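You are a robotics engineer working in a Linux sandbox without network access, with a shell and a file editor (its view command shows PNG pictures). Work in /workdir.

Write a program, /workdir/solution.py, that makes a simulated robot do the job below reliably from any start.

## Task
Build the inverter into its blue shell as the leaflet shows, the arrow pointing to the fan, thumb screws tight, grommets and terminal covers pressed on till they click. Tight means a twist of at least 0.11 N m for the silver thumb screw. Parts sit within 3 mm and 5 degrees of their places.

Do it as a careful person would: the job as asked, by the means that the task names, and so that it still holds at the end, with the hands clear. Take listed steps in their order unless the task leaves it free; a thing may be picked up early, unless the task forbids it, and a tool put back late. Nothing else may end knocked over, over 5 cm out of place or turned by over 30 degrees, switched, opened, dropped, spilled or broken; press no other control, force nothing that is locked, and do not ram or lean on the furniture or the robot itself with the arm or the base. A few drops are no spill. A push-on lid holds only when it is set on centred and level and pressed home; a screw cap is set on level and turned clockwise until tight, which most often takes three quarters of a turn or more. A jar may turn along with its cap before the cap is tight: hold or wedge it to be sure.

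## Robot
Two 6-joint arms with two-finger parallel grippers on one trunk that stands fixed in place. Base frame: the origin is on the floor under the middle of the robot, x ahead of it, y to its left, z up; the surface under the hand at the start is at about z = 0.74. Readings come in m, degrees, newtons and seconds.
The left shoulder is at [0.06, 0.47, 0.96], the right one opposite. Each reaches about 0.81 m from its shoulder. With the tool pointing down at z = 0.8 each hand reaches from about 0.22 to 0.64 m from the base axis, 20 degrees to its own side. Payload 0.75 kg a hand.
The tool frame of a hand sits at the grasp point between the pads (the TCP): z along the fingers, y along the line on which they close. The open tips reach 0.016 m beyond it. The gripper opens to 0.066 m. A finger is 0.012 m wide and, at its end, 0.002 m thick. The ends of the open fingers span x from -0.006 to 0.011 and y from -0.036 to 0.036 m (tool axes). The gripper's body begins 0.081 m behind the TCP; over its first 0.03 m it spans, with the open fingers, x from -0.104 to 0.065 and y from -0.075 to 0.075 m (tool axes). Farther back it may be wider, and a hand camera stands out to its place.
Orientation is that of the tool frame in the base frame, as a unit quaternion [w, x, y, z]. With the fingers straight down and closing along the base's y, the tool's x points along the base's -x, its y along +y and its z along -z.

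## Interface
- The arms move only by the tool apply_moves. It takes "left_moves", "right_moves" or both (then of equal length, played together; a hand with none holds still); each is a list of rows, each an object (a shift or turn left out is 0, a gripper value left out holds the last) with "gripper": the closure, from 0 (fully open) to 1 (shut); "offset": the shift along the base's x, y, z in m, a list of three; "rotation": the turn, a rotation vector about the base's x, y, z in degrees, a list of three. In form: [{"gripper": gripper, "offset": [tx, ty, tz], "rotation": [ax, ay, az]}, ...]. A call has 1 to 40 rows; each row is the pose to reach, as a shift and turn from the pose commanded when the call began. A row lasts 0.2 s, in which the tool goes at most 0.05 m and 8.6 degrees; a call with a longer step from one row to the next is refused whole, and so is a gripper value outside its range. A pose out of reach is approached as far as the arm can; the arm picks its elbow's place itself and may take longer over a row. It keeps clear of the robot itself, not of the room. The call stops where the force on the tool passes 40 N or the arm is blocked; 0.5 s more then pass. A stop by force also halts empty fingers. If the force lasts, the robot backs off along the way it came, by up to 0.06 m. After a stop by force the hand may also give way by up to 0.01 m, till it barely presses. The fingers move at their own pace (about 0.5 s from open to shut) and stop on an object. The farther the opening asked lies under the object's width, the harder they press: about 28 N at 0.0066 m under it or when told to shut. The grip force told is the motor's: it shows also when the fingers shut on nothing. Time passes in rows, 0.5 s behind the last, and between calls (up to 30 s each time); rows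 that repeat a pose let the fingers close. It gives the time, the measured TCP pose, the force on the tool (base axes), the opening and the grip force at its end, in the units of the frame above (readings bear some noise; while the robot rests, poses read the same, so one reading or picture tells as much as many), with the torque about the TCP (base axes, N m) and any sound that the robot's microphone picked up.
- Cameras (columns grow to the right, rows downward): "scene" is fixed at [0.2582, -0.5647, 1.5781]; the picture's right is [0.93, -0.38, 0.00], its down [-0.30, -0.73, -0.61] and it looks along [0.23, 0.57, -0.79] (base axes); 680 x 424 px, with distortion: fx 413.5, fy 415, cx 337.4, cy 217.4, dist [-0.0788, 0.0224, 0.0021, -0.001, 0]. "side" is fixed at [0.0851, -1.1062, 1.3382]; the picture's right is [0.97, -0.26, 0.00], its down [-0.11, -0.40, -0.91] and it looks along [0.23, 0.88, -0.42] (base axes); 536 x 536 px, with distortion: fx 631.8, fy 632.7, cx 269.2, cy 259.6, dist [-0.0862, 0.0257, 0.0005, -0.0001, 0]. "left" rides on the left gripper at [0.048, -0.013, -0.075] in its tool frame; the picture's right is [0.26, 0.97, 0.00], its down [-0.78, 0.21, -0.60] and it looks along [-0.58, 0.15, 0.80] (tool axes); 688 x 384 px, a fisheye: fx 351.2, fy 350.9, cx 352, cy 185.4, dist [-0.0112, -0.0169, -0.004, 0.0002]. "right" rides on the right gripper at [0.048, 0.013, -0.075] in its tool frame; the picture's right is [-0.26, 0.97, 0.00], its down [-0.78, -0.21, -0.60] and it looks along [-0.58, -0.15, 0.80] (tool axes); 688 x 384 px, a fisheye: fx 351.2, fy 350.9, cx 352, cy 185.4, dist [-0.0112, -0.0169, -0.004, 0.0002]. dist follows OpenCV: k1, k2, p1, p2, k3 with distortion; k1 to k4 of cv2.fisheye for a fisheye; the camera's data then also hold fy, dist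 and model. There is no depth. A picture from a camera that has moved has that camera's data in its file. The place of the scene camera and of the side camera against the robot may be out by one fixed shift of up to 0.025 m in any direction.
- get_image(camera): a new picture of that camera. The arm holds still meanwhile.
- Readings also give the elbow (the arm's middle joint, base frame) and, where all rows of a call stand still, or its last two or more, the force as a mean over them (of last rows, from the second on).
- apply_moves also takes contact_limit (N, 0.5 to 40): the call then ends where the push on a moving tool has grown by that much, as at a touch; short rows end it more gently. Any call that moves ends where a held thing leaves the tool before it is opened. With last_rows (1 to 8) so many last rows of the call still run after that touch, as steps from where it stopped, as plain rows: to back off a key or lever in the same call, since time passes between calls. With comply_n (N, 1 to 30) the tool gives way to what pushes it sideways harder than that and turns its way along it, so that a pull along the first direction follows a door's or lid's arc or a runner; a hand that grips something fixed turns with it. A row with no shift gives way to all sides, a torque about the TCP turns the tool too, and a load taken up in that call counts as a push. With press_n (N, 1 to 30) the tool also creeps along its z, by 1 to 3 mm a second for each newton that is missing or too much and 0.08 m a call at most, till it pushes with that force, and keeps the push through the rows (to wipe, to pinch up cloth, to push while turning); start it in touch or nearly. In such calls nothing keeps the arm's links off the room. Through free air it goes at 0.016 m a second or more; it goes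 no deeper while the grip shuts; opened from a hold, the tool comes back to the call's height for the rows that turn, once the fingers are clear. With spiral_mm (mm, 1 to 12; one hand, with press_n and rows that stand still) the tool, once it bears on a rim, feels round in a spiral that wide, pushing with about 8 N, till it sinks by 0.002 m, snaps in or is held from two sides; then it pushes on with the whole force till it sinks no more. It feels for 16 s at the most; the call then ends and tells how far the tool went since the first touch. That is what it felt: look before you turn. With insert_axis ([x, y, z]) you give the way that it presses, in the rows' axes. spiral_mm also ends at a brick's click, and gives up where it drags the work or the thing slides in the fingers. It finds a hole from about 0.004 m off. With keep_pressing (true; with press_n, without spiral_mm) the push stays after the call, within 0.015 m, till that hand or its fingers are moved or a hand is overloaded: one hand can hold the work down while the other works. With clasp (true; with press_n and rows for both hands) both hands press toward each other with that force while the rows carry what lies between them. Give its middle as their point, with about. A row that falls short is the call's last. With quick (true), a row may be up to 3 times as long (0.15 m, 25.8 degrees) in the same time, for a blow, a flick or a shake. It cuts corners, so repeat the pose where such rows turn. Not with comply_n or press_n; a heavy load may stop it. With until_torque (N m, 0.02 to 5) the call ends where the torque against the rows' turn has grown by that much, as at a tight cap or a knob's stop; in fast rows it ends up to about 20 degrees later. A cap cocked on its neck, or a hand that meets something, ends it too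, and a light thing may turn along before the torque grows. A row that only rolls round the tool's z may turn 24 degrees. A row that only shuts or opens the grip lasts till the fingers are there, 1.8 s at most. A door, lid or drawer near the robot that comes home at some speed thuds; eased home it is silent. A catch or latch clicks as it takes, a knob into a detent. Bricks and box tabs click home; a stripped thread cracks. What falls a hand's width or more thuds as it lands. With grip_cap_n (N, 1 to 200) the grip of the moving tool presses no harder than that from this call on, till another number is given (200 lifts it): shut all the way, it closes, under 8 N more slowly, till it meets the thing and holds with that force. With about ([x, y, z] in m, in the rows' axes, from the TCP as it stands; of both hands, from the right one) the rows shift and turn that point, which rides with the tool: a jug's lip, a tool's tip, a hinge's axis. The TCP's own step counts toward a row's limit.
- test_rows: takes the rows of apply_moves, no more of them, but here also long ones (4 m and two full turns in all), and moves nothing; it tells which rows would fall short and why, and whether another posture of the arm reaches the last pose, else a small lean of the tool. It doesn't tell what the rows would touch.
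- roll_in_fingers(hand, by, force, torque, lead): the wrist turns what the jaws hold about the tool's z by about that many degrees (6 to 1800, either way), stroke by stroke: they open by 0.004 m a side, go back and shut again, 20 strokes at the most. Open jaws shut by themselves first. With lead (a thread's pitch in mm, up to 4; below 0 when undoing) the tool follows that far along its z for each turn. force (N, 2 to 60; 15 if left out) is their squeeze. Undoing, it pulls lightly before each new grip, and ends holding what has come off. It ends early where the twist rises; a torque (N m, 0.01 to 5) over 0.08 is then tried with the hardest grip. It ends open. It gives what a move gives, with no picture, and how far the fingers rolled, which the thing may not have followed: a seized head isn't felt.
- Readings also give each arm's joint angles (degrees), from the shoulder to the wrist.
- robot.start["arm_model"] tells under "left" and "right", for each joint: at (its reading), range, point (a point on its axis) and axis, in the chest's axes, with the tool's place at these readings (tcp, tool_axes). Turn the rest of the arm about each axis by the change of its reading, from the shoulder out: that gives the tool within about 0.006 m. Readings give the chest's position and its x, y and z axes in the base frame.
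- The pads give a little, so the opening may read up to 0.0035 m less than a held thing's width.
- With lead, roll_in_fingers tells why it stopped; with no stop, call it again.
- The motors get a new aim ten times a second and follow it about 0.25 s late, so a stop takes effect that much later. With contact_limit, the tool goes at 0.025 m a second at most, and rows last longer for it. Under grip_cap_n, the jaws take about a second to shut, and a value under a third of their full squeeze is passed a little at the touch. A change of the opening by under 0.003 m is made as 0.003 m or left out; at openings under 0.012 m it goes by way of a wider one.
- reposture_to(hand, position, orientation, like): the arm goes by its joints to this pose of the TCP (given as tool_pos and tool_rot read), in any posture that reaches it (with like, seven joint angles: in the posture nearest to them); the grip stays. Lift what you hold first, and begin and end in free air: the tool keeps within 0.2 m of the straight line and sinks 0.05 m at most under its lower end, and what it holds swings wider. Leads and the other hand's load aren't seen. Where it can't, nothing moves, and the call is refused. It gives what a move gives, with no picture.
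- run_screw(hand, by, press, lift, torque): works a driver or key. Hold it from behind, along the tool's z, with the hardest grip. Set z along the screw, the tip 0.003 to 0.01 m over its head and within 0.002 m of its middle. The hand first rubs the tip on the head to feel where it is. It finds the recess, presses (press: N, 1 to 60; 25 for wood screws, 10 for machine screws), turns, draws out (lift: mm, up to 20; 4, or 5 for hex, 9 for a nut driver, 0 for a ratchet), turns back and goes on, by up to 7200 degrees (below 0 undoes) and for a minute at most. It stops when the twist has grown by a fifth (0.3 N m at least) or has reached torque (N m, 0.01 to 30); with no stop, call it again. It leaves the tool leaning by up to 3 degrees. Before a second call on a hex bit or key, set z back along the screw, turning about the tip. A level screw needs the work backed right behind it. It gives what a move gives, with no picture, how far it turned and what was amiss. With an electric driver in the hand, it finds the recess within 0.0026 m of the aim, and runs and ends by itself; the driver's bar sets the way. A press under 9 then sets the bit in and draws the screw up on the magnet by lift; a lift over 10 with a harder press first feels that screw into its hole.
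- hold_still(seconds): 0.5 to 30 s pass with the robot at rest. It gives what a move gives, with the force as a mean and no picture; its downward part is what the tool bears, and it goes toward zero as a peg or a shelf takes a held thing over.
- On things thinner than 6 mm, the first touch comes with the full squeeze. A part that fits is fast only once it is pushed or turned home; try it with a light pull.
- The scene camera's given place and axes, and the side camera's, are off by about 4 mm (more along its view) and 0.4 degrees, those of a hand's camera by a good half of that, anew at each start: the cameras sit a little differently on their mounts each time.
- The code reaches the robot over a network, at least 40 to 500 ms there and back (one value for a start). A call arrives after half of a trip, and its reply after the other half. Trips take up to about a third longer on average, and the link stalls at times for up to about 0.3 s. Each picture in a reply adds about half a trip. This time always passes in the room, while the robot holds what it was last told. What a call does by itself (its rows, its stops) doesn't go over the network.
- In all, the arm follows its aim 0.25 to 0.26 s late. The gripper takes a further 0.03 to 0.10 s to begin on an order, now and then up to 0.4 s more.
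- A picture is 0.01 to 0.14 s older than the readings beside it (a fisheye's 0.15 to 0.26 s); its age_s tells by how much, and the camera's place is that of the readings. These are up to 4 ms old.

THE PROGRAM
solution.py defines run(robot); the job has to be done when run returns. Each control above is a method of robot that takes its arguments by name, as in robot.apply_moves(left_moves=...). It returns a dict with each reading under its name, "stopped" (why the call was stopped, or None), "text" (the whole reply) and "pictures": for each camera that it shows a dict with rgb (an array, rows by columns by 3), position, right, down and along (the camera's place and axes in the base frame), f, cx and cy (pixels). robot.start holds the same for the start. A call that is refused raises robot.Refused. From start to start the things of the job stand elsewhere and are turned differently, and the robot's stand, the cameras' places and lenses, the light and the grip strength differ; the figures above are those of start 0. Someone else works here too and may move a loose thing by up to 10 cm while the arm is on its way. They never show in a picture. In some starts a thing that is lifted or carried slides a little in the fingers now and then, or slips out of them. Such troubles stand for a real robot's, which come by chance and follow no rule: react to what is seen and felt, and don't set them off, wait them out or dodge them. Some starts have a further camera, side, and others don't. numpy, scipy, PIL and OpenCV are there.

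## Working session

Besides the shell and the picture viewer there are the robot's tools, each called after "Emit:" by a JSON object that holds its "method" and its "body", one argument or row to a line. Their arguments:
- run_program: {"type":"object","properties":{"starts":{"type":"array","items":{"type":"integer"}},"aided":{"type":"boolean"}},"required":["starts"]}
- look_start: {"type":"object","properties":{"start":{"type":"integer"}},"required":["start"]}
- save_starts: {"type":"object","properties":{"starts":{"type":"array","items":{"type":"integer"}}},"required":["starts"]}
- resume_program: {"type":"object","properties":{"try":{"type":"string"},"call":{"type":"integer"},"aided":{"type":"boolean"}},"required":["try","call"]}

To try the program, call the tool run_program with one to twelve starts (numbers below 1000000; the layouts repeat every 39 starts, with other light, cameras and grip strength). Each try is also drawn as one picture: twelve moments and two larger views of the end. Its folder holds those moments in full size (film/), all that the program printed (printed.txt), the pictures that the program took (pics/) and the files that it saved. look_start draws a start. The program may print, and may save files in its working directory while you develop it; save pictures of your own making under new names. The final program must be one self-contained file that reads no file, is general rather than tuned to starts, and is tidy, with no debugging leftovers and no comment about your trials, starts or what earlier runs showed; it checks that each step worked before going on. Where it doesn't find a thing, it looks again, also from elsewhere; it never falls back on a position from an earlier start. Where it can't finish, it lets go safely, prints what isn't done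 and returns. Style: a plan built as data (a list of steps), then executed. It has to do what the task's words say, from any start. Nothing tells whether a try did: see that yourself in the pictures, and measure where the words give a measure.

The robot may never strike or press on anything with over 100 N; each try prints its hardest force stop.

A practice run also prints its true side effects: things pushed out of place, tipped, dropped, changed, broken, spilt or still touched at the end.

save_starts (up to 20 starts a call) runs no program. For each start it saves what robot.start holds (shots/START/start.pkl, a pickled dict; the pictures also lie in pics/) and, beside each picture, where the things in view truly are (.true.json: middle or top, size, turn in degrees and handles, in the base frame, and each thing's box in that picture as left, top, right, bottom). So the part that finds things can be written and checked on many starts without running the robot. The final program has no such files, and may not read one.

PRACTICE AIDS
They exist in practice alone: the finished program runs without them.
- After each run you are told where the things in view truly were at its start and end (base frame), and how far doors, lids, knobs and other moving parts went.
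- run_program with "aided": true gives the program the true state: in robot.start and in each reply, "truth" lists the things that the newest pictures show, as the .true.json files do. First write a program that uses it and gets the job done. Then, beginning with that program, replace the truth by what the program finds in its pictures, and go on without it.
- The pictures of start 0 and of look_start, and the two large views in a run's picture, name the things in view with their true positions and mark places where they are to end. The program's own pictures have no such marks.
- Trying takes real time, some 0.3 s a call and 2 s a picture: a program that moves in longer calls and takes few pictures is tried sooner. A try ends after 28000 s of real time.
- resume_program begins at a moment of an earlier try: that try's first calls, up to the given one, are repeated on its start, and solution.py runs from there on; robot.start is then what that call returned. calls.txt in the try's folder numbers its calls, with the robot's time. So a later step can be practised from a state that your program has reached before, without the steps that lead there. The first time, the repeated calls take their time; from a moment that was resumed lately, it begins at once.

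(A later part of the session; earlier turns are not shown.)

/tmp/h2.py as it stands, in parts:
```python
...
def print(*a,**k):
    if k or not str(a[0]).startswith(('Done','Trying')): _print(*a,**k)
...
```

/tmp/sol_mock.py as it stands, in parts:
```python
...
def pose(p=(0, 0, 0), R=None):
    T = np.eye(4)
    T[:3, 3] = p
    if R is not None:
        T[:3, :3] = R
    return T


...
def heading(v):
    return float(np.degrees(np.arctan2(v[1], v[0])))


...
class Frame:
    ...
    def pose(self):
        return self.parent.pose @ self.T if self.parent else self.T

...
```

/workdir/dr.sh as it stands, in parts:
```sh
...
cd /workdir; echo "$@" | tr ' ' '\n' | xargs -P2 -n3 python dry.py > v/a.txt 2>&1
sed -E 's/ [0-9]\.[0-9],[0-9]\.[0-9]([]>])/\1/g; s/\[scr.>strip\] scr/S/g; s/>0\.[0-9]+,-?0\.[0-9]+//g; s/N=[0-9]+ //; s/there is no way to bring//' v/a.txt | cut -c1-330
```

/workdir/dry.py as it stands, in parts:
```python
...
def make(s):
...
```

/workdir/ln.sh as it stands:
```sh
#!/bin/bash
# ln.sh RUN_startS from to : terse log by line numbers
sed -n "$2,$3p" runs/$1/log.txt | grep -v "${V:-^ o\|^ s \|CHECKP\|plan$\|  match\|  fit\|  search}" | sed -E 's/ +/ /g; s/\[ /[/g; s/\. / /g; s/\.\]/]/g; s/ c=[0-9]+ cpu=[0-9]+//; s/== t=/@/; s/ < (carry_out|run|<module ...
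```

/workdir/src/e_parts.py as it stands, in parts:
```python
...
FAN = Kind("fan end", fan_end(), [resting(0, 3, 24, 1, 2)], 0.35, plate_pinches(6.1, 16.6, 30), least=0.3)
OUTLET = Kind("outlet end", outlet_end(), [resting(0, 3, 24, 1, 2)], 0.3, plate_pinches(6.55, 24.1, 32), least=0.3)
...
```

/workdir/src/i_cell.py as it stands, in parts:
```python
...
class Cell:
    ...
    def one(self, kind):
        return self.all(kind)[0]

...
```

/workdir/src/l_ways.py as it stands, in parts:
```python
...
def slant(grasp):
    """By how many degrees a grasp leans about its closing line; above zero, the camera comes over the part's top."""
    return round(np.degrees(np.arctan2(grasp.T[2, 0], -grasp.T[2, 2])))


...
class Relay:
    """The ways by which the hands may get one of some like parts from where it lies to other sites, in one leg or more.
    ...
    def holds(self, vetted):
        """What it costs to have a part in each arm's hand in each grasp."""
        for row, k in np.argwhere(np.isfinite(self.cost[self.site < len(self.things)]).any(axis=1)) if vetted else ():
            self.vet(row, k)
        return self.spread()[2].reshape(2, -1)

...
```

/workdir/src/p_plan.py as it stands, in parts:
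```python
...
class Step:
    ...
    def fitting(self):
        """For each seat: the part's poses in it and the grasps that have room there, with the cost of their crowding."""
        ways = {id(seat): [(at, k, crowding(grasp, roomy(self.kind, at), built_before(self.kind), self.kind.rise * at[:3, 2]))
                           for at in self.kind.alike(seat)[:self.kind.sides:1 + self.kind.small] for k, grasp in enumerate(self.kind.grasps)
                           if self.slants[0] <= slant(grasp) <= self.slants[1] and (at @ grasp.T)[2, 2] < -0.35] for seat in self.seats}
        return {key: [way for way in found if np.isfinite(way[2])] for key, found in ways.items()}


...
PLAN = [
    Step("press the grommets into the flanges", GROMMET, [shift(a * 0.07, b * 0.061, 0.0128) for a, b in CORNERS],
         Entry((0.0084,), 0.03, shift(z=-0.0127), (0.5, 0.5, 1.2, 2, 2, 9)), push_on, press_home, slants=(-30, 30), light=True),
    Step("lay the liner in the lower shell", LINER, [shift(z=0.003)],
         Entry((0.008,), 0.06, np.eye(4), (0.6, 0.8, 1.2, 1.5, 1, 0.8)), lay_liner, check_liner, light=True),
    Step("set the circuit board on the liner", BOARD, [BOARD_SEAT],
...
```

View /workdir/v/a.png

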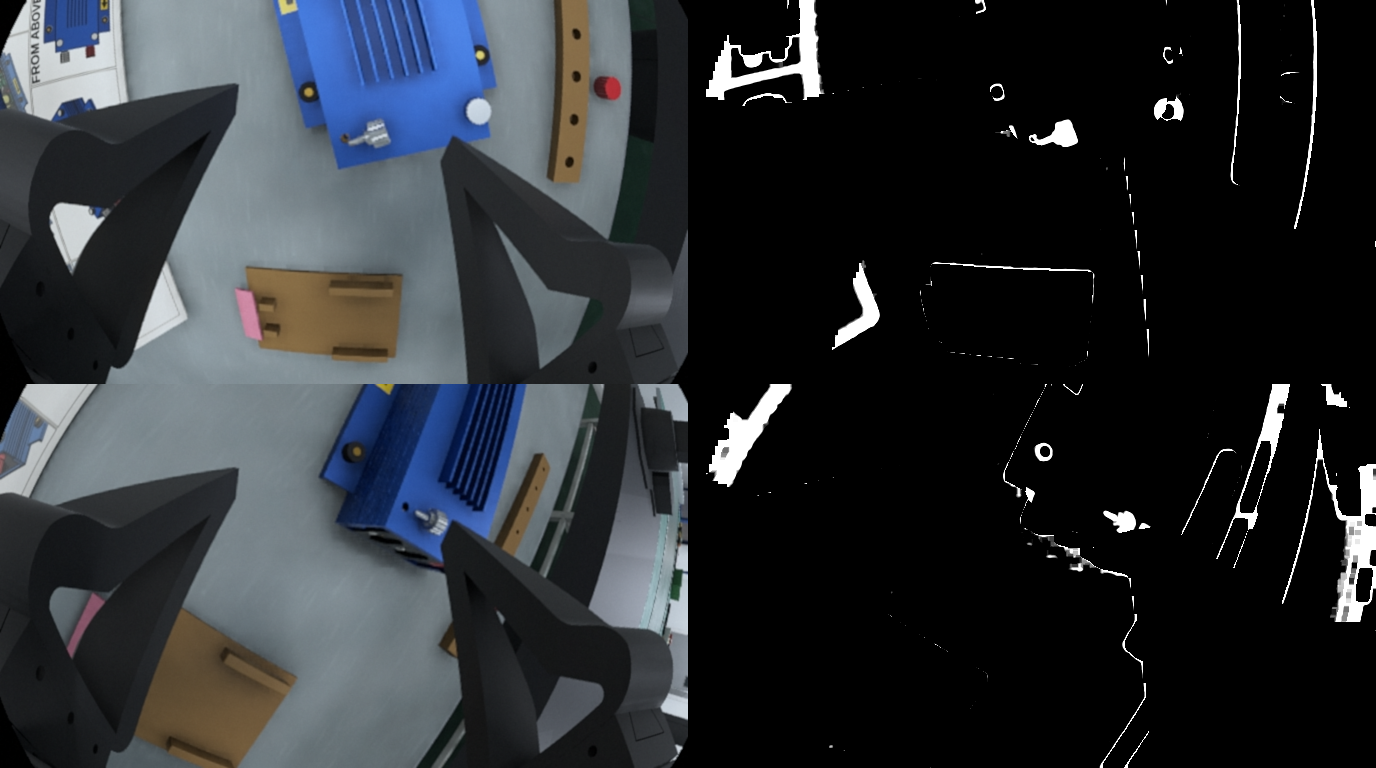

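```bash
cd /workdir && V='^ s \|CHECKP\|plan$\|  match\|  fit\|  search' W=170 ./ln.sh 044_start75 450 480 | cut -c1-150; echo; V='^ s \|CHECKP\|plan$\|  match\|  fit\|  search' W=170 ./ln.sh 044_start49 570 600 | cut -c1-150; echo;  W=170 ./ln.sh 044_start66 515 580 | cut -c1-150
```

```text
@996 take fan[516 -98 771] y180 t2 right tilt -30 w 16.6 q [44.9 44 80.6 -33.6 35.5 68.3]
 o152 r fan:0.86/6.7 low:0.80/6.9 board:0.35/6.9 gro2:0.98/7.0 | up:0.00(26) rack:0.16(58) out:0.23(130) red:0.03(93)
 o153 r fan:0.78/0.4 low:0.80/0.4 board:0.54/0.4 gro2:0.96/0.4 | up:0.00(24) rack:0.21(48) out:0.15(105) red:0.06(80)
 shut 15.1 [-0.3 -0.2 0 0 0 0.2] fan[511 -95 771] y180 t3 true[520 -99 771] y180 t88
 o154 r low:0.77/0.6 board:0.47/0.6 gro2:0.96/0.4 | fan:0.04(111) rack:0.15(46) out:0.27(164) red:0.03(58)
 TROUBLE ('the fan end has left the fingers',) @ check_load < pick < fetch
 o155 l low:0.82/5.6 strip:0.75/3.9 board:0.33/5.6 pad:0.75/5.5 gro0:0.94/5.7 gro1:0.77/5.8 gro2:0.91/5.7 gro3:0.83/5.8 | 
 located low[474 86 770] y-15 t0 -> low[478 85 770] y-15 t0 true[481 82 769] y-14 t0
@1030 seek fan
 o156 r low:0.88/4.6 up:0.97/6.0 rack:0.50/5.3 scr1:0.66/6.0 scr2:0.48/6.7 gro2:0.92/4.2 | out:0.15(265) scr3:0.42(92)
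@1040 inspect fan end [514.6 -97.7 770.5] 0.0
 o157 r low:1.00/0.9 up:0.95/1.0 rack:0.56/1.2 scr2:0.67/1.1 | out:0.03(233) red:0.04(27) blk:0.08(93)
 -> fan[515 -98 771] y180 t3 true[520 -99 771] y180 t87
 sought fan[515 -98 771] y180 t3 true[520 -99 771] y180 t87
@1043 take fan[515 -98 771] y180 t3 right tilt 40 w 16.6 q [48.2 42.9 89.2 -60.8 30.2 -82.9]
 o158 r fan:0.63/2.9 low:0.83/1.8 up:0.96/3.2 board:0.46/1.8 rack:0.66/3.1 pad:0.72/1.7 gro2:0.99/2.1 | out:0.29(109)
 o159 r fan:0.62/1.8 low:0.73/0.3 up:0.92/0.5 board:0.41/0.3 rack:0.62/0.4 pad:0.69/0.4 gro2:0.98/0.2 | out:0.04(94)
 shut 15.8 [7.6 0.6 3.1 -0.1 -1.2 -1.1] fan[516 -97 771] y179 t2 true[520 -98 771] y180 t90
 o160 r fan:0.70/1.4 low:0.83/0.3 up:0.98/0.7 board:0.46/0.3 rack:0.55/0.4 pad:0.84/0.4 gro2:0.99/0.2 | out:0.17(126)
 inhand 15.1 [1.7 -1.2 -7.8 -0.8 2.7 0.4]
@1074 bring fan to seat [370.5 112.9 743.4] q [58.3 51.2 68.5 21.1 23.5 146.1]

@1479 take fan[618 -199 771] y180 t3 right tilt 40 w 16.6 q [30.5 45.3 84.3 -50 21.8 -102.7]
 o200 r fan:0.69/0.5 low:0.76/1.3 board:0.62/1.3 rack:0.91/0.5 out:0.36/0.6 | 
 o201 r fan:0.52/1.9 low:0.88/1.4 board:0.45/1.4 rack:0.81/0.6 out:0.34/0.4 | 
 TROUBLE ('the fingers did not shut on the fan end as they should',) @ close_in < pick < fetch
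 o202 l low:0.81/0.6 strip:0.98/0.7 board:0.28/0.6 stand:0.84/1.0 pad:0.54/1.1 gro1:0.91/0.7 gro2:0.95/0.7 | 
 located low[551 100 770] y1 t0 -> low[551 100 770] y1 t0 true[552 101 769] y1 t0
@1525 take fan[617 -197 771] y-180 t1 right tilt -40 w 16.6 q [31 46.2 80.9 -46.3 25.7 71.5]
 o203 r fan:0.40/5.0 up:0.90/0.3 rack:0.67/0.4 out:0.68/0.4 | 
 o204 r up:0.91/0.4 rack:0.63/0.2 out:0.62/0.3 | fan:0.26(219)
 TROUBLE ('the fan end is not where it was',) @ sight < close_in < pick < fetch
 o205 l low:0.89/0.7 strip:0.98/0.7 board:0.27/0.7 stand:0.66/1.0 pad:0.50/0.7 gro1:0.96/0.8 gro2:0.96/0.8 | scr1:0.21(28)
 located low[551 100 770] y1 t0 -> low[551 100 770] y1 t0 true[552 101 769] y1 t0
@1551 seek fan
 o206 r strip:0.90/2.0 up:0.68/3.3 rack:0.63/1.6 out:0.55/1.6 red:1.00/1.2 blk:0.92/1.7 scr0:1.00/1.2 | 
@1562 inspect fan end [612.4 -196.4 770.5] 0.0
 o207 r strip:0.80/0.6 up:0.70/0.6 rack:0.73/0.6 out:0.57/0.6 red:1.00/0.6 blk:0.93/0.7 scr0:1.00/0.6 gro0:0.59/0.6 | 
 -> fan[614 -198 776] y180 t3 true[617 -197 777] y-180 t91
 sought fan[614 -198 776] y180 t3 true[617 -197 777] y-180 t91

 shut 41.4 [0.6 0.6 -0.3 0 -0.1 0 ] up[389 -60 791] y106 t0 true[389 -55 791] y107 t0
 bore [0.4 0.2] expected [0.3 0 ] a8 d140
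 bore [0.2 1.8] expected [0.5 -0.1] a8 d138
@1332 take up[390 -59 792] y107 t0 right tilt 0 w 41.6 q [51.1 44.1 68.2 2.6 66.6 -57.6]
 shut 41.4 [-0.6 0.5 -0.1 0 0.1 0.1] up[389 -59 791] y106 t0 true[389 -55 791] y107 t0
 bore [-0.2 1.2] expected [-0.1 0.4] a8 d139
 bore [-0.6 1.2] expected [-0.7 0.7] a8 d139
@1371 take up[391 -58 792] y106 t0 right tilt 0 w 41.6 q [51.2 44.1 68.1 2.7 66.7 -57.2]
 shut 41.4 [-0.2 0 -0.6 -0.1 0.1 0 ] up[390 -58 792] y106 t0 true[390 -54 791] y107 t0
 bore [0.4 0 ] expected [0.2 -0.2] a9 d140
 bore [0 1.2] expected [0.2 0.2] a7 d137
@1399 take up[390 -59 792] y106 t0 right tilt 0 w 41.6 q [51.1 44.1 68.2 2.8 66.8 -57.6]
 shut 41.4 [0.6 -0.2 -0.1 -0.1 0 -0.1] up[390 -59 792] y106 t0 true[390 -54 791] y107 t0
 bore [0.4 0.2] expected [0.1 -0.1] a8 d141
 bore [-0.2 2 ] expected [0.3 0.2] a8 d139
@1426 take up[391 -59 792] y107 t0 right tilt 0 w 41.6 q [51.1 44.2 68 2.7 66.8 -57.8]
 shut 41.4 [0.5 0.6 0.8 0.3 -0.3 -0.1] up[389 -59 792] y106 t0 true[389 -54 791] y107 t0
 TROUBLE ("the upper shell's holes are off the posts",) @ true_lid
 located low[389 -59 770] y106 t0 -> low[389 -59 770] y106 t0 true[389 -54 769] y107 t0
@1466 take up[389 -59 792] y106 t0 right tilt 0 w 41.6 q [50.5 42.8 70.5 2.7 65.5 122.2]
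 shut 41.4 [-0.7 0.3 0.6 0 0.1 0 ] up[389 -59 792] y-74 t0 true[389 -54 791] y107 t0
 inhand 41.4 [-0.8 0 -0.7 -0.1 0.3 -0.1]
@1491 bring up to seat [389.4 -58.9 770.7] q [50.7 42.9 70.2 2.3 66 122.5]
 entered 0.029 [1.6 -1.2 21.2 -0.8 -0.2 0 ] F [-1.5 -1.1 -5.7] gap 41.4
 sunk True [1.6 -1.2 4.4 -0.5 -0.3 0 ] F [1.6 0.3 -4.7] gap 41.4
```

```bash
cd /workdir && for i in $(seq 56); do pgrep -f dry.py >/dev/null || break; sleep 10; done; wc -l v/a.txt; sed -E 's/ [0-9]+\.[0-9],[0-9]+\.[0-9]([]>])/\1/g; s/N=[0-9]+ //' v/a.txt | sort -n | sed -E 's/^([0-9]+) [0-9]+ [0-9]+s (worst=[0-9.]+) .* (the[LR].*upp[^ ]*).*/\1 \2 \3/; s/>0\.[0-9]+,-?0\.[0-9]+//g' | cut -c1-200
```

```text
38 v/a.txt
0 worst=1.4 theL-30 fanR30 outR uppR15
1 worst=1.6 theL fanR-30 outR uppR15
2 worst=1.3 theL-30 fanR10 outR20:0.6,1.3 uppR15
3 worst=1.3 theL-30 fanR30 outR uppR15
4 worst=2.9 theL-15 fanR30 [scrR] [scrR>strip] [covR] <dragL 0.47,0.04/-105> outR-10 uppR30:0.3,2.9
5 worst=1.3 theL-30 fanR10 outR20:0.6,1.3 uppR15
6 worst=1.0 theL fanR-30 [scrR] [covR] <dragL 0.43,0.06/-105> outR uppR30
7 worst=0.9 theR-15 fanR10 outR20 uppR
8 worst=1.9 theL-15 fanR-40:1.0,1.6 outR uppR15
9 worst=1.5 theL-15 fanR20 outR30 uppR15
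10 worst=3.2 theL-15 fanR40:0.7,1.2 <dragL 0.51,-0.02/-90> outR-10 uppR30:0.3,3.2
11 worst=1.3 theL-30 fanR10 outR20:0.6,1.3 uppR15
12 worst=1.1 theL-15 fanR20 outR30 uppR15
13 worst=0.9 theL fanR40 [scrR] [scrR] [covR] <dragL 0.46,0.00/-90> outR-10 uppR30
14 worst=1.0 theL-30 fanR10 outR20 uppR
15 worst=0.9 theL-15 fanR20 outR30 uppR15
16 worst=1.1 theL-15 fanR20 outR20 uppR
17 worst=3.2 theL-15 fanR40:0.7,1.2 <dragL 0.51,-0.02/-90> outR-10 uppR30:0.3,3.2
18 worst=1.0 theL-30 fanR20 outR30 uppR15
19 worst=2.1 theL fanR-40:0.6,1.4 outR-10 [scrR] [scrR] [sheR] uppL-30:2.1,0.7
20 worst=1.1 theL-30 fanR20 outR20 uppR
21 worst=3.8 theL fanR-30 outR-10:0.0,3.8 [sheR] uppL-30:2.1,0.7
22 worst=1.3 theL-30 fanR10 outR20:0.6,1.3 uppR15
23 worst=0.9 theL-30 fanR20 outR30 uppR15
24 worst=1.3 theL fanR-30 outR-10 uppR30
25 worst=2.9 theL-15 fanR30 [scrR] [covR] <dragL 0.47,0.04/-105> outR-10 uppR30:0.3,2.9
26 worst=4.9 theL fanR-10 <dragL 0.45,0.06/-120> outR uppR-30:0.3,4.9
27 worst=1.0 theL-15 fanR outR20 uppR
28 worst=2.7 theL fanR-40 outR10 uppR15
29 worst=34.2 theL fanR-40 [covR] <dragL 0.50,0.08/-90> outR20 [scrR] [covR] [sheR] uppL30:34.2,0.3
30 worst=1.2 theL-30 fanR20 outR20 uppR
31 worst=1.3 theL-30 fanR10 outR20:0.6,1.3 uppR15
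32 worst=2.7 theL-30 fanR10 outR20:0.1,1.3 uppR15
33 worst=1.0 theL fanR-10 outR20 uppR30
34 worst=4.4 theL30 fanR-40 outR uppR30
35 worst=1.4 theL-30 fanR10 outR20:0.6,1.3 uppR15
36 worst=1.3 theL fanR30 [scrR] [covL] <dragL 0.42,0.06/-90> outR uppR30
37 worst=34.2 theL fanR40 [covR] <dragL 0.46,0.10/-90> outR20 [scrL] [sheR] uppL30:34.2,0.3
```

```bash
cd /workdir && cat > /tmp/t2.py <<'EOF'
from dry import *
np.set_printoptions(linewidth=220,precision=1,suppress=True)
for st in PLAN[4:6]:
    print(st.kind.name,[slant(g) for g in st.kind.grasps]); c=np.full(18,np.inf)
    for at,k,sn in st.fitting[id(st.seats[0])]: c[k]=sn
    print('  slot',c)
for s in (0,1,2,4,6,10,13,19,21,26,29,36,37):
    cell=make(s)
    for kind in (FAN,OUTLET):
        t=cell.one(kind); print(s,kind.name[:3],t.pose[:2,3]*1e3,round(heading(t.pose[:3,0])),Relay(cell,[t],[]).holds(True)[1])
EOF
PYTHONPATH=$PYTHONPATH:. python /tmp/t2.py
```

```text
fan end [0, 10, -10, 20, -20, 30, -30, 40, -40, 0, 10, -10, 20, -20, 30, -30, 40, -40]
  slot [0. 0. 0. 0. 0. 0. 0. 0. 0. 0. 0. 0. 0. 0. 0. 0. 0. 0.]
outlet end [0, 10, -10, 20, -20, 30, -30, 40, -40, 0, 10, -10, 20, -20, 30, -30, 40, -40]
  slot [0.8 0.7 1.  0.5 inf 0.3 inf 0.3 inf 0.6 0.9 0.5 1.2 0.4 inf 0.3 inf 0.3]
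0 fan [ 520.  -204.5] 180 [0.7 0.4 inf 0.1 inf 0.4 inf 1.9 inf 0.  0.2 0.  inf 0.1 inf 0.4 inf 1. ]
0 out [ 520. -276.] 0 [0.  0.  0.  0.6 0.1 inf 0.7 inf 1.7 inf 0.7 inf 0.3 inf 0.7 inf 2.6 inf]
1 fan [ 470.  -154.5] 180 [0.3 0.1 0.5 0.1 1.  0.3 inf 0.8 inf 0.  0.  0.  1.2 0.1 inf 0.3 inf 0.7]
1 out [ 470. -226.] 0 [0.  0.  0.  0.1 0.1 1.5 0.5 inf 1.2 0.5 0.2 inf 0.1 inf 0.5 inf 1.3 inf]
2 fan [ 520.  -203.5] -180 [0.7 0.4 inf 0.1 inf 0.4 inf 1.1 inf 0.  0.2 0.  inf 0.1 inf 0.4 inf 1. ]
2 out [ 520. -276.] 0 [0.  0.  0.  0.6 0.1 inf 0.7 inf 1.7 inf 0.7 inf 0.3 inf 0.7 inf 2.5 inf]
4 fan [ 570.  -104.5] 180 [ inf 13.   inf  0.2  inf  0.3  inf  0.5  inf  inf  inf 20.7  inf  0.3  inf  0.3  inf  0.5]
4 out [ 570. -176.] 0 [17.7  inf  0.1  inf  0.1  inf  0.3  inf  0.6 11.   0.4  inf  0.2  inf  0.3  inf  0.6  inf]
6 fan [ 520.  -104.5] 180 [2.9 0.1 inf 0.1 inf 0.3 inf 0.5 inf 8.1 inf 0.  inf 0.1 inf 0.3 inf 0.5]
6 out [ 520. -176.] 0 [0.  5.5 0.  inf 0.1 inf 0.3 inf 0.7 0.4 0.2 2.1 0.1 inf 0.3 inf 0.7 inf]
10 fan [ 620.  -204.5] 180 [inf inf inf 0.5 inf 0.3 inf 0.7 inf inf inf 7.8 inf 0.1 inf 0.3 inf 0.7]
10 out [ 620. -276.] 0 [inf inf 0.1 inf 0.1 inf 0.3 inf 1.1 inf inf inf inf inf 0.4 inf 1.2 inf]
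13 fan [ 570.  -154.5] 180 [16.4  0.4  inf  0.2  inf  0.3  inf  0.7  inf  inf  inf  0.3  inf  0.1  inf  0.3  inf  0.6]
13 out [ 570. -226.] 0 [0.4 inf 0.  inf 0.1 inf 0.3 inf 0.9 inf 0.6 inf 0.3 inf 0.3 inf 1.2 inf]
19 fan [ 470.  -104.5] 180 [0.1 0.  0.6 0.1 inf 0.3 inf 0.6 inf 0.  1.1 0.  inf 0.1 inf 0.3 inf 0.6]
19 out [ 470. -176.] 0 [0.  0.  0.  0.5 0.1 inf 0.3 inf 0.8 0.3 0.1 0.5 0.1 0.9 0.3 inf 0.8 inf]
21 fan [ 470.  -104.5] 180 [0.1 0.  0.6 0.1 inf 0.3 inf 1.5 inf 0.  1.1 0.  inf 0.1 inf 0.3 inf 0.6]
21 out [ 470. -176.] 0 [0.  0.  0.  0.5 0.1 inf 0.3 inf 0.8 0.3 0.1 0.5 0.1 0.9 0.3 inf 1.6 inf]
26 fan [ 520.  -103.5] -180 [3.3 0.1 inf 0.1 inf 0.3 inf 1.3 inf 8.8 inf 0.1 inf 0.1 inf 0.3 inf 0.5]
26 out [ 520. -176.] 0 [0.  5.5 0.  inf 0.1 inf 0.3 inf 0.7 0.4 0.2 2.1 0.1 inf 0.3 inf 1.3 inf]
29 fan [ 570.  -104.5] 180 [ inf 13.   inf  0.2  inf  0.3  inf  inf  inf  inf  inf 20.7  inf  0.3  inf  0.3  inf  0.5]
29 out [ 570. -176.] 0 [17.7  inf  0.1  inf  0.1  inf  0.3  inf  0.6 11.   0.4  inf  0.2  inf  0.3  inf  1.4  inf]
36 fan [ 520.  -104.5] 180 [2.9 0.1 inf 0.1 inf 0.3 inf 0.7 inf 8.1 inf 0.  inf 0.1 inf 0.3 inf 0.5]
36 out [ 520. -176.] 0 [0.  5.5 0.  inf 0.1 inf 0.3 inf 0.7 0.4 0.2 2.1 0.1 inf 0.3 inf 0.8 inf]
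37 fan [570.  -54.5] 180 [ inf  inf  inf 19.6  inf  0.6  inf  0.5  inf  inf  inf  inf  inf  inf  inf  1.   inf  0.5]
37 out [ 570. -126.] 0 [ inf  inf 15.1  inf  0.2  inf  0.3  inf  0.5  inf  6.3  inf  0.2  inf  0.3  inf  0.5  inf]
```

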